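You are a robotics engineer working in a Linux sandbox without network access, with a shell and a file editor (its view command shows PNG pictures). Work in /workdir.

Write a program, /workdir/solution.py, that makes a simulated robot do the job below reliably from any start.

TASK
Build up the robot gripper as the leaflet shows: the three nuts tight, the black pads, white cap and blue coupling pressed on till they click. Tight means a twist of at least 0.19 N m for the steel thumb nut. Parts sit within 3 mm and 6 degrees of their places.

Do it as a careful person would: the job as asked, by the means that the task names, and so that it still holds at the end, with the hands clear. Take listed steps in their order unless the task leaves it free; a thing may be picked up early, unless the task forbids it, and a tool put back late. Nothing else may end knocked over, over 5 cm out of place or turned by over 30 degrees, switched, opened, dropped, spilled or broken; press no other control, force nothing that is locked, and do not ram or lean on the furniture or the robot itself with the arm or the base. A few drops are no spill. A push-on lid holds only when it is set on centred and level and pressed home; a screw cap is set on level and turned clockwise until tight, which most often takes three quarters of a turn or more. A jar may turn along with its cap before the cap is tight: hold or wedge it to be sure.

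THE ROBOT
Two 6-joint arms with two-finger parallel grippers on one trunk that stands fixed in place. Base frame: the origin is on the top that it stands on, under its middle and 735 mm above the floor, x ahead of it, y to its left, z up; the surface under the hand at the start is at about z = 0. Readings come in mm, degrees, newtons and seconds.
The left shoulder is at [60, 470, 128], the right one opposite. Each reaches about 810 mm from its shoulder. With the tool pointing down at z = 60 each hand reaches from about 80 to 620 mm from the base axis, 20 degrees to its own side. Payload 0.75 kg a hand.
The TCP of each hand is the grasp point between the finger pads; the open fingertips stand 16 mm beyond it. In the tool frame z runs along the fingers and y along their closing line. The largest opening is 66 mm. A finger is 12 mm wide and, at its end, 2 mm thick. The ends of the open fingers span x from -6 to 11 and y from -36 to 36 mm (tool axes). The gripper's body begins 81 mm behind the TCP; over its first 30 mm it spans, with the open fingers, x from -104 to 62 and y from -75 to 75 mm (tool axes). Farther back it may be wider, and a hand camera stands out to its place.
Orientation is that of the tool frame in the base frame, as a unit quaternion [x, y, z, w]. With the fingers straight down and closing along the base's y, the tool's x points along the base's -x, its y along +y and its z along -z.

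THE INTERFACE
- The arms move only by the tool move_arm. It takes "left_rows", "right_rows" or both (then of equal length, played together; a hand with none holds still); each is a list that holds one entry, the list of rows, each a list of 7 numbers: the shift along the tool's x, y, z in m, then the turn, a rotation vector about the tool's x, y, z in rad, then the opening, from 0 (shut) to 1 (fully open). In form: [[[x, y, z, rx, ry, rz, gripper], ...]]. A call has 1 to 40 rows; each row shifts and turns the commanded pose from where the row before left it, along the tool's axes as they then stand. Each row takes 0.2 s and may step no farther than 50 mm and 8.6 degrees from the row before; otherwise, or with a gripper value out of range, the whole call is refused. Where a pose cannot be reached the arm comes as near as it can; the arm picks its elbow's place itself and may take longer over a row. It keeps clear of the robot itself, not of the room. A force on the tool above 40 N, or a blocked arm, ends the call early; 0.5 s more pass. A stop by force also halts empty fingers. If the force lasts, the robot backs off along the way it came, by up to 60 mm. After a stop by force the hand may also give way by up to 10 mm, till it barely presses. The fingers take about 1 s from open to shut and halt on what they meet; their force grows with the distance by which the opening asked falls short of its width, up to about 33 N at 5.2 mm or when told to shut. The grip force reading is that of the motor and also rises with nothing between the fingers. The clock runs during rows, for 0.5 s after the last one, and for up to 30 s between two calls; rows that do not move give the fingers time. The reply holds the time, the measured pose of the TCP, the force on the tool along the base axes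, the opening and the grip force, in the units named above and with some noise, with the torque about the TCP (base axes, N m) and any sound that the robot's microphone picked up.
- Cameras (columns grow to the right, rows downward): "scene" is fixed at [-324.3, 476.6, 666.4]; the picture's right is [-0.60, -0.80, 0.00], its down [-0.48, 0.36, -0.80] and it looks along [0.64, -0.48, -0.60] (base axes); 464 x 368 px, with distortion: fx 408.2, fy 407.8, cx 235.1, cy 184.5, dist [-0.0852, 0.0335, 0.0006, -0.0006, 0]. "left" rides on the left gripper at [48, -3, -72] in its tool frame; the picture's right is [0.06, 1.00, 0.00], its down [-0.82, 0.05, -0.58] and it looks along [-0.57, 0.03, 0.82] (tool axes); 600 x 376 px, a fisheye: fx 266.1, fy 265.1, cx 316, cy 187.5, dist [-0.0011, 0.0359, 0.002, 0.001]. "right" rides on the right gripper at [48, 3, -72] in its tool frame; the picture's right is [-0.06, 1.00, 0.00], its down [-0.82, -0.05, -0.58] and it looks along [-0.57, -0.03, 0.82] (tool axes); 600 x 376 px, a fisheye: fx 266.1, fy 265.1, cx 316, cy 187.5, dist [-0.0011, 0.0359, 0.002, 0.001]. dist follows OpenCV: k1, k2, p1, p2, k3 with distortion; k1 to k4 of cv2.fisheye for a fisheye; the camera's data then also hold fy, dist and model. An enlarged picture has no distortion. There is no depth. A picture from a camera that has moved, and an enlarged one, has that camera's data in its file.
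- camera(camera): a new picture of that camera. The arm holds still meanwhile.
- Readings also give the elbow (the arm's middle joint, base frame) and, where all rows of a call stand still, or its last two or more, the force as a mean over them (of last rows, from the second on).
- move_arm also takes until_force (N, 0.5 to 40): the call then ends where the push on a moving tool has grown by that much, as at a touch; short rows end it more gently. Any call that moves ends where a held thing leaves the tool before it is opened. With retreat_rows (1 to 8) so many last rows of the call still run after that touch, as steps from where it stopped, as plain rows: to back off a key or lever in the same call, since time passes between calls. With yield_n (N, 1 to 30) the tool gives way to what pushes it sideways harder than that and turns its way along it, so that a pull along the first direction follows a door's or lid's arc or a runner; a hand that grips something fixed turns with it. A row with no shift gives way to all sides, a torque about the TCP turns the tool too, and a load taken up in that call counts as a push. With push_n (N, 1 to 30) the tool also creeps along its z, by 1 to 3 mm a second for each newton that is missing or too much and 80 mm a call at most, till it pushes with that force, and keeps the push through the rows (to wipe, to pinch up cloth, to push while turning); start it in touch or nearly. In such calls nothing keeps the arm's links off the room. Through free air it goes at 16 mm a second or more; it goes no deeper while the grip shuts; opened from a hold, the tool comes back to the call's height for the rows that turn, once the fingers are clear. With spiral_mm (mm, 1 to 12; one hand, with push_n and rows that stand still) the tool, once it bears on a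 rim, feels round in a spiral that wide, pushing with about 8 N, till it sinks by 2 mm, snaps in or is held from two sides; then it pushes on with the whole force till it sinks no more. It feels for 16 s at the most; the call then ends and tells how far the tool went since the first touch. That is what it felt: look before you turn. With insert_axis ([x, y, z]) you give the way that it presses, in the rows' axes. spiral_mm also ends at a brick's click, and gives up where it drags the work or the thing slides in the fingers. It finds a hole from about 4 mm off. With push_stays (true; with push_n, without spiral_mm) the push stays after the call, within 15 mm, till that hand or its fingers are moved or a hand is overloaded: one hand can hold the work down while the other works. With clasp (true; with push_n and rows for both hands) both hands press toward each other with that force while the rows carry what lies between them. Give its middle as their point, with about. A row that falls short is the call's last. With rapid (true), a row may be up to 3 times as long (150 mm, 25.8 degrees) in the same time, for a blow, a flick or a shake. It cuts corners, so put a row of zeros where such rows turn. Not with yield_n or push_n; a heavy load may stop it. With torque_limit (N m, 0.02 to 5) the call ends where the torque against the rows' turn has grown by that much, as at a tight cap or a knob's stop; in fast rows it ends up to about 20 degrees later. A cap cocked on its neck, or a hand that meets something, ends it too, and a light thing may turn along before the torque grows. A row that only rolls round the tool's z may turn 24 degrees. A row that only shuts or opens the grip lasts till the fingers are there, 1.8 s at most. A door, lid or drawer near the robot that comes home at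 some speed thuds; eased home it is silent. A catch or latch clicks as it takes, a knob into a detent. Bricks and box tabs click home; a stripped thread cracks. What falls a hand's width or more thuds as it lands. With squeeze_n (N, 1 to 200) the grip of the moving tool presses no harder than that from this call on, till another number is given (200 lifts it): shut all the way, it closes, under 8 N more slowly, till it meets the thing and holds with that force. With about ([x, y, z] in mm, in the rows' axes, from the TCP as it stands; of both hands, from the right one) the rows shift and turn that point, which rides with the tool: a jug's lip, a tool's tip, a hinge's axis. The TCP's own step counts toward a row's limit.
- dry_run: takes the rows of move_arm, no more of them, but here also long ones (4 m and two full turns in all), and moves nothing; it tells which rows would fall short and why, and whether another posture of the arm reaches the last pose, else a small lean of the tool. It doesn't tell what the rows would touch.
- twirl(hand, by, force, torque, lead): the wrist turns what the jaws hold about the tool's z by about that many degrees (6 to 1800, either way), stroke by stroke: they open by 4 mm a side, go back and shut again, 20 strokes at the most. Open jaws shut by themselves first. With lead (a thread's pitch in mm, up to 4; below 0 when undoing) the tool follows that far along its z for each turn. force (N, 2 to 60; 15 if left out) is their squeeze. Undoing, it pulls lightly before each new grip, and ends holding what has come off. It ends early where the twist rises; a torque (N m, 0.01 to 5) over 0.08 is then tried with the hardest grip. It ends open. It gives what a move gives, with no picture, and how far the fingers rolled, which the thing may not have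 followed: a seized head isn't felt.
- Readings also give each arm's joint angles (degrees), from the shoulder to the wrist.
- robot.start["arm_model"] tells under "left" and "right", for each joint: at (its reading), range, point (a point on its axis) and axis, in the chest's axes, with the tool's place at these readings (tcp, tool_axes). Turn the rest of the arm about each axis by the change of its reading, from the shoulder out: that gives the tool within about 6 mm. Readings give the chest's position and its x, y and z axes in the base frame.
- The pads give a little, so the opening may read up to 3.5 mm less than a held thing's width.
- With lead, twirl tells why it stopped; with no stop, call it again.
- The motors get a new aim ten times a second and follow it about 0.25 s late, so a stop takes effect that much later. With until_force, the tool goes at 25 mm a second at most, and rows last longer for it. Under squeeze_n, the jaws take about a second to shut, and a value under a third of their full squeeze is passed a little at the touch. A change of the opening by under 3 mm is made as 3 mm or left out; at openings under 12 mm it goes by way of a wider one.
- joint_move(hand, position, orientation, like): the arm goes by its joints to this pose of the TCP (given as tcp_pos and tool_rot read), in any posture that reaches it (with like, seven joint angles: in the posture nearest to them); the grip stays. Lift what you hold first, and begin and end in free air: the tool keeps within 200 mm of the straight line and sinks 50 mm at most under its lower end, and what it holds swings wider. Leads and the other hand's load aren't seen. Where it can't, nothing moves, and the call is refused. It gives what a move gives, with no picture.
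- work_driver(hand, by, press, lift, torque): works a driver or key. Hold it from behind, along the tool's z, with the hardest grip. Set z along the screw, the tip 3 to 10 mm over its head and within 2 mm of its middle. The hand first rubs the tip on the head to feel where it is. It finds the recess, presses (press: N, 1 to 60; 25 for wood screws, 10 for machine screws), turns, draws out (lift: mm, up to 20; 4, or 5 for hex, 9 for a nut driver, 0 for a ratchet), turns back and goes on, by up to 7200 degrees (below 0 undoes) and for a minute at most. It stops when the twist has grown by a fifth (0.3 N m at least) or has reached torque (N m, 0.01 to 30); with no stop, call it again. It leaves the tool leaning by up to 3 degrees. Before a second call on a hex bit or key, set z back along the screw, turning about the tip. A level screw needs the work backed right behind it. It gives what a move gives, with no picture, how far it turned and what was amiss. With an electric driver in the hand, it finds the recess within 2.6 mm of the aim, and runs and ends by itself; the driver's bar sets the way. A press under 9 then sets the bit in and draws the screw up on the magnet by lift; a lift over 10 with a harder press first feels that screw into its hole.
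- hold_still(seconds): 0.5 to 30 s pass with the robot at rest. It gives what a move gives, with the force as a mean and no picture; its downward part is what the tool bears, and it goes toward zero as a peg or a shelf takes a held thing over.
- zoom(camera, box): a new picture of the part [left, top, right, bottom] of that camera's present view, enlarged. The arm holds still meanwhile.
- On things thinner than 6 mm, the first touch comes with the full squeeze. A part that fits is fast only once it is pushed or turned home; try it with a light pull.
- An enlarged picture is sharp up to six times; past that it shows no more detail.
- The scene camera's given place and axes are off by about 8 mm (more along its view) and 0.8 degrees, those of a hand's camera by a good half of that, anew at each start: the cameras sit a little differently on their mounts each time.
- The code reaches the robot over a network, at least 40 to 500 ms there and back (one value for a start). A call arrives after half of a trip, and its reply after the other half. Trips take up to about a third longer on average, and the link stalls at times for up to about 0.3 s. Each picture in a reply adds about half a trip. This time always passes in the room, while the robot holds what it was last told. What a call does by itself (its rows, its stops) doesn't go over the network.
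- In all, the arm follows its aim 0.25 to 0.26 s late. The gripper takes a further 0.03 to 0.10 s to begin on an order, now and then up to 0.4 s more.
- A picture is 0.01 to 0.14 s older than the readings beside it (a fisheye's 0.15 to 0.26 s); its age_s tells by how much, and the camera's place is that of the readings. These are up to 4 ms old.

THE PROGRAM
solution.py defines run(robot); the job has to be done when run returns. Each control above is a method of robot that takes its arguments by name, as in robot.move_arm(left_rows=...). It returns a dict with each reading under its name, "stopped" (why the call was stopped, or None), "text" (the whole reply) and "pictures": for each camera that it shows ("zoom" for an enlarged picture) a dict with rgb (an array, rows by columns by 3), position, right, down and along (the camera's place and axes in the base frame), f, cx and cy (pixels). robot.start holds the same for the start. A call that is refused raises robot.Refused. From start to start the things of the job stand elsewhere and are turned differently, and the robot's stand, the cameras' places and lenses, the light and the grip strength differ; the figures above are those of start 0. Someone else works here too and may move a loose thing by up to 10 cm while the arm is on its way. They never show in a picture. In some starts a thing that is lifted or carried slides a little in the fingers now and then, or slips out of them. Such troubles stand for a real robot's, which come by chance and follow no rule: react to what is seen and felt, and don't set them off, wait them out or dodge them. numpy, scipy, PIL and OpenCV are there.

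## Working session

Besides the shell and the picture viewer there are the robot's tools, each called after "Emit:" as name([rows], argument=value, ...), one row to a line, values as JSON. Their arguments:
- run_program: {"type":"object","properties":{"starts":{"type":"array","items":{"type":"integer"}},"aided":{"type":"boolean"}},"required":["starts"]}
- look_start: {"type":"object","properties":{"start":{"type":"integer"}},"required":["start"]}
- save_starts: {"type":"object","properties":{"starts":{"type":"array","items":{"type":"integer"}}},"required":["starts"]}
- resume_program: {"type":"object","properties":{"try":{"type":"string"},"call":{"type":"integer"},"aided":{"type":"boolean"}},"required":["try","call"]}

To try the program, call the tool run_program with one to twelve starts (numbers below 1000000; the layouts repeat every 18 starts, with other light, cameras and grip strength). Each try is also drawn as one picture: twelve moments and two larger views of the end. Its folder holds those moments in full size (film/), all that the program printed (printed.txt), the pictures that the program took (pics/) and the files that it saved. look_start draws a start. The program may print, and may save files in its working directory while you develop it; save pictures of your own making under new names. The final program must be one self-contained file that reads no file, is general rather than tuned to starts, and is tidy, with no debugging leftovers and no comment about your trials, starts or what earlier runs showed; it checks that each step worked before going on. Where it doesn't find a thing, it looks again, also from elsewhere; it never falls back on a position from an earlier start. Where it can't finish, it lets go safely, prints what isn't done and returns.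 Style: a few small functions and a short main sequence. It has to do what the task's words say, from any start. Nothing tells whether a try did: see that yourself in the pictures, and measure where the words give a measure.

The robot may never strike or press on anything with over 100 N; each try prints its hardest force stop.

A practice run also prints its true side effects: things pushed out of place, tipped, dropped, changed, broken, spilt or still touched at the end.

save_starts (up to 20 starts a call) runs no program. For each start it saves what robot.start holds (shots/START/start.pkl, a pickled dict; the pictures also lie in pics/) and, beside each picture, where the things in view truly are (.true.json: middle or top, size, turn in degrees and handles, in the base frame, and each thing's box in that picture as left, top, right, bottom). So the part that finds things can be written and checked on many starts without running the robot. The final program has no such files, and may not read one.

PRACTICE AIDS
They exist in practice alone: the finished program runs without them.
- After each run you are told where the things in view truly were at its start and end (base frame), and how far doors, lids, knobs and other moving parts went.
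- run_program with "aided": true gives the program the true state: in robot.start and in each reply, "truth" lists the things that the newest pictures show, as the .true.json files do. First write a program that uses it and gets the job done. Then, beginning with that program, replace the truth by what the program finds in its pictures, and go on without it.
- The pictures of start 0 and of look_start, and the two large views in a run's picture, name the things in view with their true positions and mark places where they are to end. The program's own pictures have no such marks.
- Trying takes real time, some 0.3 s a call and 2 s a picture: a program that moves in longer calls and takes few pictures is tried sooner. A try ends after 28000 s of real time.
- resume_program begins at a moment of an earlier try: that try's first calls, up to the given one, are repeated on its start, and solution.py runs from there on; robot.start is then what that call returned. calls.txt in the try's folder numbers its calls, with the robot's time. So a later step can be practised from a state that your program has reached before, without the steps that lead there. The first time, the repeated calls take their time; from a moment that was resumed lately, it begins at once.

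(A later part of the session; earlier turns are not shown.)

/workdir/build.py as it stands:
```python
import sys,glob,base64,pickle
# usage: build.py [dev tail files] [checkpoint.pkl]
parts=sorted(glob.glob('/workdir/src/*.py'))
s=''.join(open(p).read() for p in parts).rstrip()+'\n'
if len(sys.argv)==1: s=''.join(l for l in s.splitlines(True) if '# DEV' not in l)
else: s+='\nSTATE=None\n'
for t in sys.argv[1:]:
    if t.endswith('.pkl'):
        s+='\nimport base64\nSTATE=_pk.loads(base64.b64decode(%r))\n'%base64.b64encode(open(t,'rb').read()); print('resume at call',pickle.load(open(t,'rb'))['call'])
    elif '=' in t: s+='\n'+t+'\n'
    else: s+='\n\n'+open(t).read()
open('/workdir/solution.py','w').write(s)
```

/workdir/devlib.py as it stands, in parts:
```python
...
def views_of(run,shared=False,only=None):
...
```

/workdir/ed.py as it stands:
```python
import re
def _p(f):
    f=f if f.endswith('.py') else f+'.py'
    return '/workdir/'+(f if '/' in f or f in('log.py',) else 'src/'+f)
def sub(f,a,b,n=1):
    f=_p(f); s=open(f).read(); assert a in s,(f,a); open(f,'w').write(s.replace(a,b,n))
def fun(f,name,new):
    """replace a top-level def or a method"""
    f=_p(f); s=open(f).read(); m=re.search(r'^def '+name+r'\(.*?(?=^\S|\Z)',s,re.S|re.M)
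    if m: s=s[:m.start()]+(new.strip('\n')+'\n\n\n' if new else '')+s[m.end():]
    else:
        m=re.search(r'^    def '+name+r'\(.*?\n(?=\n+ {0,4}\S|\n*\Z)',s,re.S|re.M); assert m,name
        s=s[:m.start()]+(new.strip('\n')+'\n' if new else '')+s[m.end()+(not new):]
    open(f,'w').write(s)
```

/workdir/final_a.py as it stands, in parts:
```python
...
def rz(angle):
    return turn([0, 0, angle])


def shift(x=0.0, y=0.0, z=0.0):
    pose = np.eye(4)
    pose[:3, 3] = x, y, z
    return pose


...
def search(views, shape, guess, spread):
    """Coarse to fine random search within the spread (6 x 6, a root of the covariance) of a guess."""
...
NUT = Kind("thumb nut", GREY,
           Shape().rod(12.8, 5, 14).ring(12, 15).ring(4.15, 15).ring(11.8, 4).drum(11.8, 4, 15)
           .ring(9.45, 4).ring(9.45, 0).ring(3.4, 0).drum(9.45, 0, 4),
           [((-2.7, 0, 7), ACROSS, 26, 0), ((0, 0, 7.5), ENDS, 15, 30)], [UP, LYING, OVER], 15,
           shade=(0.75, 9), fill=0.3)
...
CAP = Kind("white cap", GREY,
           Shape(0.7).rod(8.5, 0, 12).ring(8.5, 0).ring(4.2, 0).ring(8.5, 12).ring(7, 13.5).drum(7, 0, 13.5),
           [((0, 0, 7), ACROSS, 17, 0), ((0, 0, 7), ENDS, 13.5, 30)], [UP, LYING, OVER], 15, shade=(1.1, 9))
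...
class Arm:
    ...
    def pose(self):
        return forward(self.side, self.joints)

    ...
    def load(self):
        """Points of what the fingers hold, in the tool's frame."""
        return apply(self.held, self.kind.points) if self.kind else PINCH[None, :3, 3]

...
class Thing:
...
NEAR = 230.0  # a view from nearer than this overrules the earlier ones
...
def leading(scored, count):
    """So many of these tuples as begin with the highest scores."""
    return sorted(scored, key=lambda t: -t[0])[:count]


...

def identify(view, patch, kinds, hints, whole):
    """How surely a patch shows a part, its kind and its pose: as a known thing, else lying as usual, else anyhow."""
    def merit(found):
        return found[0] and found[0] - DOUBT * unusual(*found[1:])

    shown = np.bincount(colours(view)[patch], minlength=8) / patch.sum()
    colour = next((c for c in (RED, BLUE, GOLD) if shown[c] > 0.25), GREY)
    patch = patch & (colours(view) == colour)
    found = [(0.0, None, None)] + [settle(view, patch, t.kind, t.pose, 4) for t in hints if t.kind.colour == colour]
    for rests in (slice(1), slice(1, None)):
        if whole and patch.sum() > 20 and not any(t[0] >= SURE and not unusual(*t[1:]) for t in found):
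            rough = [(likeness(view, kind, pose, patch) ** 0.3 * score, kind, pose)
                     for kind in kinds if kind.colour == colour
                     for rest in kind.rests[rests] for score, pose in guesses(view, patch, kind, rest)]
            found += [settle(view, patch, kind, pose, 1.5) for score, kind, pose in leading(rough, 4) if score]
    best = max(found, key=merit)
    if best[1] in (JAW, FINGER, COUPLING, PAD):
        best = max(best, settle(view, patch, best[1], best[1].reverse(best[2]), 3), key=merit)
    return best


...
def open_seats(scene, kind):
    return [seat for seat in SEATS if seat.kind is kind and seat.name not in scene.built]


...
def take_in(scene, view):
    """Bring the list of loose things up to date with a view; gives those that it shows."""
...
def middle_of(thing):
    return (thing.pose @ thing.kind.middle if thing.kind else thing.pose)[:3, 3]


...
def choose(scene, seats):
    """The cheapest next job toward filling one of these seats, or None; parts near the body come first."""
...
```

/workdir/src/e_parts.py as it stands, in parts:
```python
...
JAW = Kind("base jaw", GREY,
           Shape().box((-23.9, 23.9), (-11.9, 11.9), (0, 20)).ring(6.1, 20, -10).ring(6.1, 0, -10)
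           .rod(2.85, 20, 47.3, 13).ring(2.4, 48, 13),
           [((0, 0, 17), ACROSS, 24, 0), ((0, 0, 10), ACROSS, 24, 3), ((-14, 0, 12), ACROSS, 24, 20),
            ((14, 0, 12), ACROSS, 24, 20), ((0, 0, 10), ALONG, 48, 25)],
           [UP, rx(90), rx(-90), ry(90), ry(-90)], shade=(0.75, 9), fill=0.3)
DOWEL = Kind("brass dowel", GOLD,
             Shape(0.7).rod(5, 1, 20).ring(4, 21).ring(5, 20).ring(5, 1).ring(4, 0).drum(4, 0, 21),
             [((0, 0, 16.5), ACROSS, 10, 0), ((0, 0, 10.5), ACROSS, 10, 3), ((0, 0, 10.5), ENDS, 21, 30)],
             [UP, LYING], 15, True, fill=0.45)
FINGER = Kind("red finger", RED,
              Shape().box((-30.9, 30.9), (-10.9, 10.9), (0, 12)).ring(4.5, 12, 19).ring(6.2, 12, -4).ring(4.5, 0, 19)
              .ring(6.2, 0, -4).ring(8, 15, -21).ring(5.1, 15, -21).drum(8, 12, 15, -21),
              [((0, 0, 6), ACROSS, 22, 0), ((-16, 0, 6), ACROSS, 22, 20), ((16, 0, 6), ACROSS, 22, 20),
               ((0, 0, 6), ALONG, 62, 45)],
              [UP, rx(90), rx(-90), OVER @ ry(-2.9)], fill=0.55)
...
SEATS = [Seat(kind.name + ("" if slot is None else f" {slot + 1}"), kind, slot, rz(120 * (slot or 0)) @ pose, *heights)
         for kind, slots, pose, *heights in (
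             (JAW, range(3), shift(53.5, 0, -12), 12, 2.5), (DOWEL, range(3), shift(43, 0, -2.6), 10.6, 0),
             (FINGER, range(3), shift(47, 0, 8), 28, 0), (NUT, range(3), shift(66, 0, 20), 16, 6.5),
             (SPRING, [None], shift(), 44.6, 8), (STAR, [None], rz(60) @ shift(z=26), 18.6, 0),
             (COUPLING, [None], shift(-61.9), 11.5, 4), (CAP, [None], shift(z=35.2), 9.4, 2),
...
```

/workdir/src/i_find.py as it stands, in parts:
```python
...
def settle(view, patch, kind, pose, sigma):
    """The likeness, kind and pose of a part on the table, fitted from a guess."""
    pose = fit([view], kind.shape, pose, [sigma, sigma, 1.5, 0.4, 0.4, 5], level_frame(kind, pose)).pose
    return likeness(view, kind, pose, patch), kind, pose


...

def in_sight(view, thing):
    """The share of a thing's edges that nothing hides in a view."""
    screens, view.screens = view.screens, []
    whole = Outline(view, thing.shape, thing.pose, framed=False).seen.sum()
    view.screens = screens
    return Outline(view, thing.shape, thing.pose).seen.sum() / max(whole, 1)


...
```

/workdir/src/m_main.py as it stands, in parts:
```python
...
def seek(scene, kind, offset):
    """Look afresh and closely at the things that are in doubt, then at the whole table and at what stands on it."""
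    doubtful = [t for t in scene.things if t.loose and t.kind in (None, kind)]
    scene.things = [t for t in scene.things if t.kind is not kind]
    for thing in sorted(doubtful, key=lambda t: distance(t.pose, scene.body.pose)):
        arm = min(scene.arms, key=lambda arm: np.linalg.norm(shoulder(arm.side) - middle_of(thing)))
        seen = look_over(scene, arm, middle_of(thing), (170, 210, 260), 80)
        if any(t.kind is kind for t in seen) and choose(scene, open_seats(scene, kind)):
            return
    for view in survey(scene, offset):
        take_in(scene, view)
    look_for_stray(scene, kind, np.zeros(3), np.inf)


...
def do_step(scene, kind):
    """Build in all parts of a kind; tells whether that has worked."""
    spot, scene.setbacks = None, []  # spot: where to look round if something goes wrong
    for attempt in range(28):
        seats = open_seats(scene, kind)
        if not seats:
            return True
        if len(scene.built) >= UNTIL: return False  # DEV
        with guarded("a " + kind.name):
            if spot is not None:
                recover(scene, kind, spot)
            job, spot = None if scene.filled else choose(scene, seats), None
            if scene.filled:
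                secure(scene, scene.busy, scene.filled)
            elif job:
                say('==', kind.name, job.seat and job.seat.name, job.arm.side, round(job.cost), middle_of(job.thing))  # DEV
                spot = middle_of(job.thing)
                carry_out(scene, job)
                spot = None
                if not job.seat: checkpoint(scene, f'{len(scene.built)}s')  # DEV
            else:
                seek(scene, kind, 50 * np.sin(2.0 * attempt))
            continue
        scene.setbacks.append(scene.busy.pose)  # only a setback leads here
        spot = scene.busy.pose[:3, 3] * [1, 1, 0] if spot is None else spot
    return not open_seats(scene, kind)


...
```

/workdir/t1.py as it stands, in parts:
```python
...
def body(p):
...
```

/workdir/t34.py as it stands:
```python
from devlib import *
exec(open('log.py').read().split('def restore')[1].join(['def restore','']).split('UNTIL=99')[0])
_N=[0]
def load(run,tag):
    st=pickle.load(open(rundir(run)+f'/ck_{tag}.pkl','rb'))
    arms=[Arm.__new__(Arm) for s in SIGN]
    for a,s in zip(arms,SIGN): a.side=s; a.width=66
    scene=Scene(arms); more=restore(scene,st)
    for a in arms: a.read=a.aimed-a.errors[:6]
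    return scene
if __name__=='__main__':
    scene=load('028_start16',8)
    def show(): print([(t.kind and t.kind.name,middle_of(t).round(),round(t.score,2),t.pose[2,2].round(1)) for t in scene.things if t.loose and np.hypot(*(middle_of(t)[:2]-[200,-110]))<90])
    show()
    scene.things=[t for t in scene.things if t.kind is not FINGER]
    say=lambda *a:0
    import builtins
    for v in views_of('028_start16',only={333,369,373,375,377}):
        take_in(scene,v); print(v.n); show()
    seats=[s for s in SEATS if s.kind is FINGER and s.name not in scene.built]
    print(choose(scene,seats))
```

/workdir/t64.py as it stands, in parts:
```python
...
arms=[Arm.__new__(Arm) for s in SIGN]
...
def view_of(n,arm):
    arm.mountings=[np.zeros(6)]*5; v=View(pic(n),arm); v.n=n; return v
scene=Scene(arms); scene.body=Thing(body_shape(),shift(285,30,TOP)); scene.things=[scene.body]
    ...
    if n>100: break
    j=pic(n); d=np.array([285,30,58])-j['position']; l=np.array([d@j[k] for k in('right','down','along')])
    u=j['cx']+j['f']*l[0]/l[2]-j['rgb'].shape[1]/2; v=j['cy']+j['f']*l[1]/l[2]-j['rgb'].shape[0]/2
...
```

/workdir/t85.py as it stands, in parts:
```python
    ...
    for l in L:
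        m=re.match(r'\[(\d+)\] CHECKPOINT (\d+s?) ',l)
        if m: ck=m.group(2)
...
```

View /workdir/v/a.png

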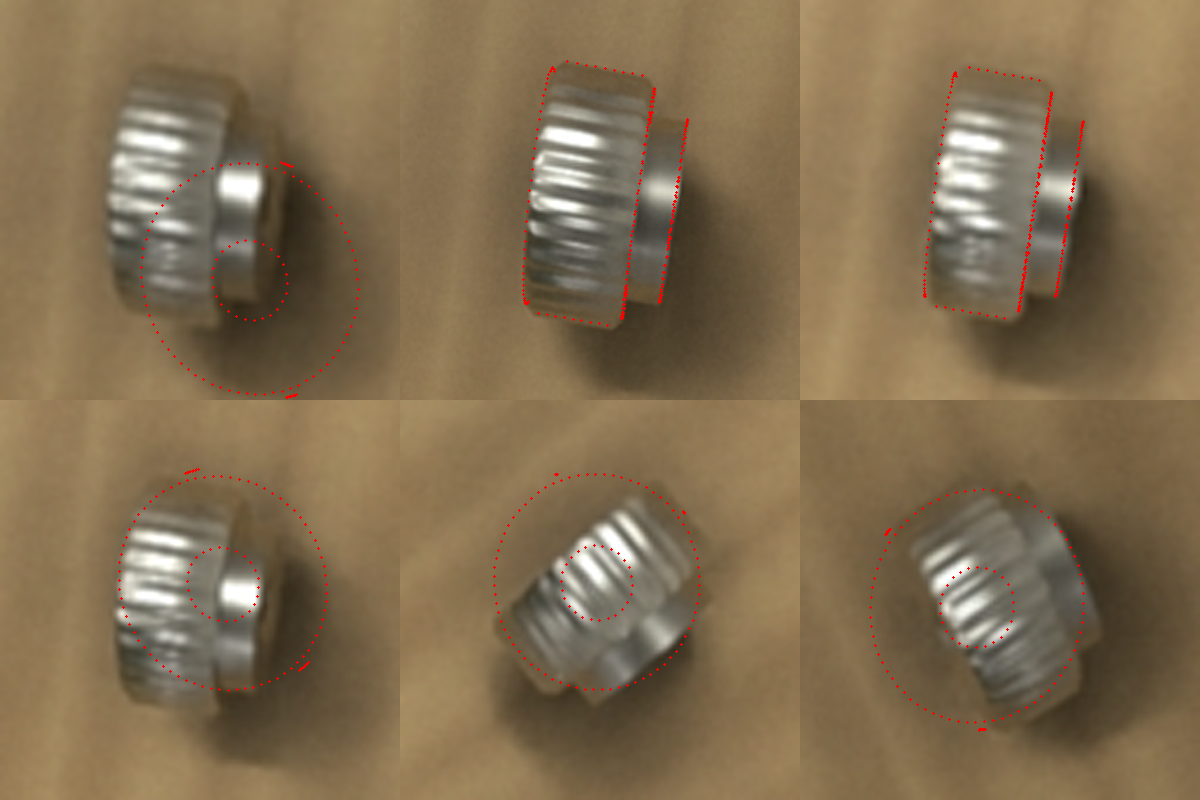

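```bash
cd /workdir; rm -rf src_bak16; cp -r src src_bak16; python3 - <<'E'
from ed import *
sub('i_find','''def identify(view''','''def shortlist(view, rough):
    """The best few of these guesses; in a close view, the best one of each other kind too."""
    rough = leading(rough, len(rough) if view.pose[2, 3] < NEAR else 4)
    kinds = [kind for _, kind, _ in rough]
    return [(kind, pose) for k, (score, kind, pose) in enumerate(rough) if score and (k < 4 or kind not in kinds[:k])]


def identify(view''')
sub('i_find','''for score, kind, pose in leading(rough, 4) if score]''','''for kind, pose in shortlist(view, rough)]''')
sub('m_main','''    doubtful = [t for t in scene.things if t.loose and t.kind in (None, kind)]
''','''    counts = collections.Counter(t.kind for t in scene.things if t.kind and t.kind.colour == kind.colour)
    surplus = [other for other, count in counts.items() if count > len(open_seats(scene, other))]
    doubtful = [t for t in scene.things if t.loose and t.kind in (None, kind, *surplus)]
''')
sub('m_main','''    spot, scene.setbacks = None, []  # spot: where to look round if something goes wrong
    for attempt in range(28):
''','''    spot, scene.setbacks = None, []  # spot: where to look round if something goes wrong
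    offsets = [0, 45, -38, -14, 50, -27, 20, -50, 33]  # by which each search shifts its views
    for _ in range(28):
''')
sub('m_main','''            else:
                seek(scene, kind, 50 * np.sin(2.0 * attempt))
''','''            elif offsets:
                seek(scene, kind, offsets.pop())
            else:
                break
''')
E
sed -i 's/offsets = \[0, 45, -38, -14, 50, -27, 20, -50, 33\]/offsets = [33, -50, 20, -27, 50, -14, 0, -38, 45]/' src/m_main.py
diff -r src_bak16 src; grep -n "class Kind" -A6 src/e_parts.py | head -12; sed -n '/^cal=/,$p' t64.py >/dev/null; cat > t66.py <<'E'
exec(open('t64.py').read().split('cal=[]')[0])
left=arms[0]; left.errors,left.wood=pickle.load(open('/tmp/l123.pkl','rb'))
scene.body.pose=shift(275.8,26.5,58)
scene.built={s.name:s.pose for s in SEATS if s.kind in (JAW,DOWEL,FINGER) or s.name in('thumb nut 1','thumb nut 3')}
for n in (835,837,841,859,927,992):
    v=view_of(n,left); found=take_in(scene,v)
    print(n,[(t.kind and t.kind.name,middle_of(t).round(),t.pose[:3,2].round(1),round(t.score,2)) for t in scene.things if t.loose and np.hypot(*(t.pose[:2,3]-[109,63]))<40])
E
python3 t66.py | cut -c1-160; grep -n "def views_of" -A14 devlib.py
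```

```text
diff -r src_bak16/i_find.py src/i_find.py
108a109,115
> def shortlist(view, rough):
>     """The best few of these guesses; in a close view, the best one of each other kind too."""
>     rough = leading(rough, len(rough) if view.pose[2, 3] < NEAR else 4)
>     kinds = [kind for _, kind, _ in rough]
>     return [(kind, pose) for k, (score, kind, pose) in enumerate(rough) if score and (k < 4 or kind not in kinds[:k])]
> 
> 
123c130
<             found += [settle(view, patch, kind, pose, 1.5) for score, kind, pose in leading(rough, 4) if score]
---
>             found += [settle(view, patch, kind, pose, 1.5) for kind, pose in shortlist(view, rough)]
diff -r src_bak16/m_main.py src/m_main.py
41c41,43
<     doubtful = [t for t in scene.things if t.loose and t.kind in (None, kind)]
---
>     counts = collections.Counter(t.kind for t in scene.things if t.kind and t.kind.colour == kind.colour)
>     surplus = [other for other, count in counts.items() if count > len(open_seats(scene, other))]
>     doubtful = [t for t in scene.things if t.loose and t.kind in (None, kind, *surplus)]
118c120,121
<     for attempt in range(28):
---
>     offsets = [33, -50, 20, -27, 50, -14, 0, -38, 45]  # by which each search shifts its views
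>     for _ in range(28):
134a138,139
>             elif offsets:
>                 seek(scene, kind, offsets.pop())
136c141
<                 seek(scene, kind, 50 * np.sin(2.0 * attempt))
---
>                 break
53:class Kind:
54-    """A sort of part. Its frame lies in the middle of its underside as it is built in."""
55-
56-    def __init__(self, name, colour, shape, holds, rests, period=360, flips=False, shade=(0.4, 9.0), fill=0.7,
57-                 squeeze=200):
58-        """holds: (point, closing line, width, cost); rests: the ways it can lie; period: of its turning symmetry;
59-        shade: its brightness over the table's; fill: the least share of it that shows its colour."""
   patch 835 [97. 62.] 427 white cap 0.52 1.0 (np.float64(0.74), 1.2, 0.79)
   patch 835 [275. -78.] 202 thumb nut 0.61 0.5 (np.float64(0.95), 1.15, 0.99)
   patch 835 [97. 55.] 88 thumb nut 0.63 1.0 (np.float64(0.55), 1.14, 1.0)
835 [('white cap', array([97., 67.,  7.]), array([ 0., -0.,  1.]), np.float64(0.52))]
   patch 837 [100.  63.] 429 white cap 0.57 1.0 (np.float64(0.94), 1.23, 0.83)
   patch 837 [100.  54.] 45 thumb nut 0.67 1.0 (np.float64(0.78), 1.24, 1.0)
837 [('white cap', array([100.,  64.,   8.]), array([ 0., -1., -0.]), np.float64(0.69))]
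   patch 841 [100.  63.] 398 thumb nut 0.53 1.0 (np.float64(0.58), 1.14, 1.0)
   patch 841 [ 322. -161.] 207 blue coupling 0.42 None (np.float64(0.33), 0.73, 0.98)
841 [('white cap', array([100.,  64.,   8.]), array([ 0., -1., -0.]), np.float64(0.69))]
   patch 859 [97. 61.] 358 thumb nut 0.56 1.0 (np.float64(0.49), 1.22, 1.0)
859 [('white cap', array([100.,  64.,   8.]), array([ 0., -1., -0.]), np.float64(0.69))]
   patch 927 [100.  63.] 352 spring 0.67 1.0 (np.float64(0.98), 1.26, 0.84)
   patch 927 [101.  55.] 50 thumb nut 0.64 1.0 (np.float64(0.43), 1.01, 1.0)
927 [('white cap', array([100.,  64.,   8.]), array([ 0., -1., -0.]), np.float64(0.69))]
   patch 992 [101.  63.] 402 thumb nut 0.59 1.0 (np.float64(0.55), 1.25, 1.0)
992 [('white cap', array([100.,  64.,   8.]), array([ 0., -1., -0.]), np.float64(0.69))]
13:def views_of(run,shared=False,only=None):
14-    d=rundir(run); S=pickle.load(open(d+'/shots.pkl','rb')); files={int(os.path.basename(f).split('_')[0]):f for f in glob.glob(d+'/pics/*zoom.png')}
15-    order=sorted(files); arms={s:FakeArm(s) for s in SIGN}; out=[]
16-    if len(order)>len(S): order=order[len(order)-len(S):]
17-    for s,k in zip(S,order):
18-        if only is not None and s['n'] not in only: continue
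19-        s['rgb']=cv2.imread(files[k])[:,:,::-1].copy()
20-        a=arms[s['side']] if shared else FakeArm(s['side'],s['errors']); a.wood=s.get('wood'); a.width=s['width']
21-        a.mountings=[np.zeros(6)]*3; a.read=np.array([0,0,90,0,90,0.])
22-        v=View(s,a); v.n=s['n']; out.append(v)
23-        if 'read' in s: v.read=s['read']; v.place()
24-    return (out,arms) if shared else out
25-def truth(start):
26-    d={}
27-    for c in('scene','left','right'):
```

```bash
cd /workdir; cat > t67.py <<'E'
exec(open('t66.py').read().split('for n in (835')[0])
import time
old=shortlist
def shortlist(view,rough):
    print([(k.name[-4:],round(float(s),2),round(float(p[2,2]),1)) for s,k,p in leading(rough,99)])
    return [(k,p) for s,k,p in leading(rough,99) if s]
v=view_of(837,left); t=time.time(); found=take_in(scene,v); print(time.time()-t)
print([(t.kind and t.kind.name,middle_of(t).round(),t.pose[:3,2].round(1),round(t.score,2)) for t in found])
shortlist=old; scene.things=[scene.body]
v=view_of(837,left); t=time.time(); found=take_in(scene,v); print(time.time()-t)
E
python3 t67.py | cut -c1-700
```

```text
   patch 837 [100.  63.] 429 white cap 0.57 1.0 (np.float64(0.94), 1.23, 0.83)
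   patch 837 [100.  54.] 45 thumb nut 0.67 1.0 (np.float64(0.78), 1.24, 1.0)
1.3731014728546143
[('white cap', array([100.,  64.,   8.]), array([ 0., -1., -0.]), np.float64(0.69))]
   patch 837 [100.  63.] 429 white cap 0.57 1.0 (np.float64(0.94), 1.23, 0.83)
   patch 837 [100.  54.] 45 thumb nut 0.67 1.0 (np.float64(0.78), 1.24, 1.0)
1.353564739227295
```

```bash
cd /workdir; cat > t67.py <<'E'
exec(open('t66.py').read().split('for n in (835')[0])
import time,devlib
def shortlist(view,rough):
    print([(k.name[-4:],round(float(s),2),round(float(p[2,2]),1)) for s,k,p in leading(rough,99)])
    return [(k,p) for s,k,p in leading(rough,99) if s]
devlib.shortlist=shortlist
v=view_of(837,left); t=time.time(); found=take_in(scene,v); print(time.time()-t)
print([(t.kind and t.kind.name,middle_of(t).round(),t.pose[:3,2].round(1),round(t.score,2)) for t in found])
E
python3 t67.py | cut -c1-700
```

```text
[(' cap', 0.68, 1.0), ('ring', 0.64, 1.0), (' nut', 0.52, 1.0), (' pad', 0.0, 0.0), (' pad', 0.0, 0.0), (' pad', 0.0, 0.0)]
[(' cap', 0.7, 0.0), (' cap', 0.69, -1.0), (' cap', 0.69, 0.0), ('ring', 0.62, 0.0), ('ring', 0.61, 0.0), (' cap', 0.6, 0.0), ('ring', 0.59, 0.0), (' pad', 0.59, -1.0), (' nut', 0.57, -1.0), (' nut', 0.55, 0.0), (' nut', 0.51, 0.0), (' nut', 0.49, 0.0)]
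   patch 837 [100.  63.] 429 thumb nut 0.67 1.0 (np.float64(0.77), 1.24, 1.0)
1.3214058876037598
[('thumb nut', array([101.,  62.,  13.]), array([-1., -0., -0.]), np.float64(0.79))]
```

```bash
cd /workdir; cp src_bak16/i_find.py src/i_find.py; python3 - <<'E'
from ed import *
sub('i_find','''            found += [settle(view, patch, kind, pose, 1.5) for score, kind, pose in leading(rough, 4) if score]''','''            rough = rough if view.pose[2, 3] < NEAR else leading(rough, 4)
            found += [settle(view, patch, kind, pose, 1.5) for score, kind, pose in rough if score]''')
E
python3 t66.py | grep -v patch | cut -c1-130
cat > t68.py <<'E'
import sys,re,copy,time
from t34 import *
import devlib
devlib.say=lambda *a:0
new=devlib.identify
src=open('src_bak16/i_find.py').read(); a=src.index('def identify'); exec(src[a:src.index('def in_sight')],devlib.__dict__); old=devlib.identify
t0=time.time(); cnt=0
for run in sys.argv[1:]:
    log=open(f'runs/{run}/log.txt').read()
    S={s['n']:s for s in pickle.load(open(f'runs/{run}/shots.pkl','rb'))}
    cks=[(int(n),tag) for n,tag in re.findall(r'\[(\d+)\] CHECKPOINT (\d+s?) ',log)]
    ns=sorted({int(n) for n,sc in re.findall(r'patch (\d+) \[[^\]]*\] \d+ [a-z ]+ ([\d.]+)',log) if float(sc)<0.68 and int(n)>cks[0][0] and S[int(n)]['position'][2]<228})[:9]
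    for n in ns:
        if time.time()-t0>110: break
        tag=[t for c,t in cks if c<n][-1]; res=[]
        for f in (old,new):
            devlib.identify=f; scene=load(run,tag); v=views_of(run,only={n})[0]
            res.append(sorted((t.kind.name if t.kind else 'lump',*middle_of(t).round().astype(int).tolist(),round(float(t.pose[2,2])),round(float(t.score),2)) for t in take_in(scene,v)))
        cnt+=1
        if [r[:1]+r[4:5] for r in res[0]]!=[r[:1]+r[4:5] for r in res[1]]: print(run,n,[r for r in res[0] if r not in res[1]],'->',[r for r in res[1] if r not in res[0]])
print('compared',cnt)
E
(python3 t68.py 046_start{108,109,110,111,112,113} > /tmp/a.txt 2>&1 &  python3 t68.py 046_start{114,115,116,122,135,121} > /tmp/b.txt 2>&1; wait); cut -c1-220 /tmp/a.txt /tmp/b.txt
```

```text
835 [('white cap', array([97., 67.,  7.]), array([ 0., -0.,  1.]), np.float64(0.52))]
837 [('thumb nut', array([101.,  62.,  13.]), array([-1., -0., -0.]), np.float64(0.79))]
841 [('thumb nut', array([101.,  62.,  13.]), array([-1., -0., -0.]), np.float64(0.79))]
859 [('thumb nut', array([101.,  62.,  13.]), array([-1., -0., -0.]), np.float64(0.79))]
927 [('thumb nut', array([101.,  62.,  13.]), array([-1., -0., -0.]), np.float64(0.79))]
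992 [('thumb nut', array([101.,  62.,  13.]), array([-1., -0., -0.]), np.float64(0.79))]
compared 33
compared 36
```

```bash
cd /workdir; cat > t69.py <<'E'
from t34 import *
import devlib
devlib.say=lambda *a:0
for yaw in (0,90,180):
    scene=load('046_start108',11)
    scene.things=[t for t in scene.things if t.kind is not NUT and (not t.loose or np.hypot(*(middle_of(t)[:2]-[101,62]))>60)]
    scene.things.append(Thing(NUT.shape,shift(101,62)@rz(yaw)@NUT.rests[1],NUT,True))
    j=choose(scene,open_seats(scene,NUT)); print(yaw,j and (round(j.cost),j.arm.side,j.seat and j.seat.name))
scene=load('046_start108',11); cap=next(t for t in scene.things if t.kind is CAP)
scene.things.append(Thing(CAP.shape,shift(101,62),CAP,True)); seen=[]
devlib.look_over=lambda scene,arm,p,*a:(seen.append(p.round()),[])[1]; devlib.survey=lambda *a:[]; devlib.look_for_stray=lambda *a:0
seek(scene,NUT,0); print(seen)
E
python3 t69.py; python3 build.py; python3 lint.py; awk 'length>120' solution.py | wc -l; grep -cE "say\(|checkpoint|DEV|STATE" solution.py; diff final_a.py solution.py; cp solution.py final_b.py
```

```text
0 (562, 'left', None)
90 (206, 'left', None)
180 (240, 'left', None)
[array([181., -76.,   7.]), array([101.,  62.,   7.]), array([ 342., -412.,    8.]), array([421., 397.,   0.]), array([357., 429.,   0.]), array([415., 452.,   0.]), array([357., 508.,   0.]), array([415., 508.,   0.]), array([415., 563.,   0.])]
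unused top ['run']
unused attrs set()
0
0
1187c1187,1188
<             found += [settle(view, patch, kind, pose, 1.5) for score, kind, pose in leading(rough, 4) if score]
---
>             rough = rough if view.pose[2, 3] < NEAR else leading(rough, 4)
>             found += [settle(view, patch, kind, pose, 1.5) for score, kind, pose in rough if score]
1908c1909,1911
<     doubtful = [t for t in scene.things if t.loose and t.kind in (None, kind)]
---
>     counts = collections.Counter(t.kind for t in scene.things if t.kind and t.kind.colour == kind.colour)
>     surplus = [other for other, count in counts.items() if count > len(open_seats(scene, other))]
>     doubtful = [t for t in scene.things if t.loose and t.kind in (None, kind, *surplus)]
1981c1984,1985
<     for attempt in range(28):
---
>     offsets = [33, -50, 20, -27, 50, -14, 0, -38, 45]  # by which each search shifts its views
>     for _ in range(28):
1994a1999,2000
>             elif offsets:
>                 seek(scene, kind, offsets.pop())
1996c2002
<                 seek(scene, kind, 50 * np.sin(2.0 * attempt))
---
>                 break
```

```bash
cd /workdir; cat > ends.py <<'E'
import sys,glob,json,re,cv2,numpy as np
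tiles=[]
for r in sorted(glob.glob(f'runs/{sys.argv[1]}_*')):
    f=max(glob.glob(r+'/pics/*_zoom.png'),key=lambda f:int(re.search(r'(\d+)_zoom',f)[1]))
    im=cv2.resize(cv2.imread(f),(330,330)); cv2.putText(im,r.split('start')[1],(4,22),0,0.8,(0,255,255),2); tiles.append(im)
while len(tiles)%4: tiles.append(tiles[0]*0)
cv2.imwrite('v/a.png',np.vstack([np.hstack(tiles[i:i+4]) for i in range(0,len(tiles),4)]))
E
python3 ends.py 047
```

```text
(no output)
```

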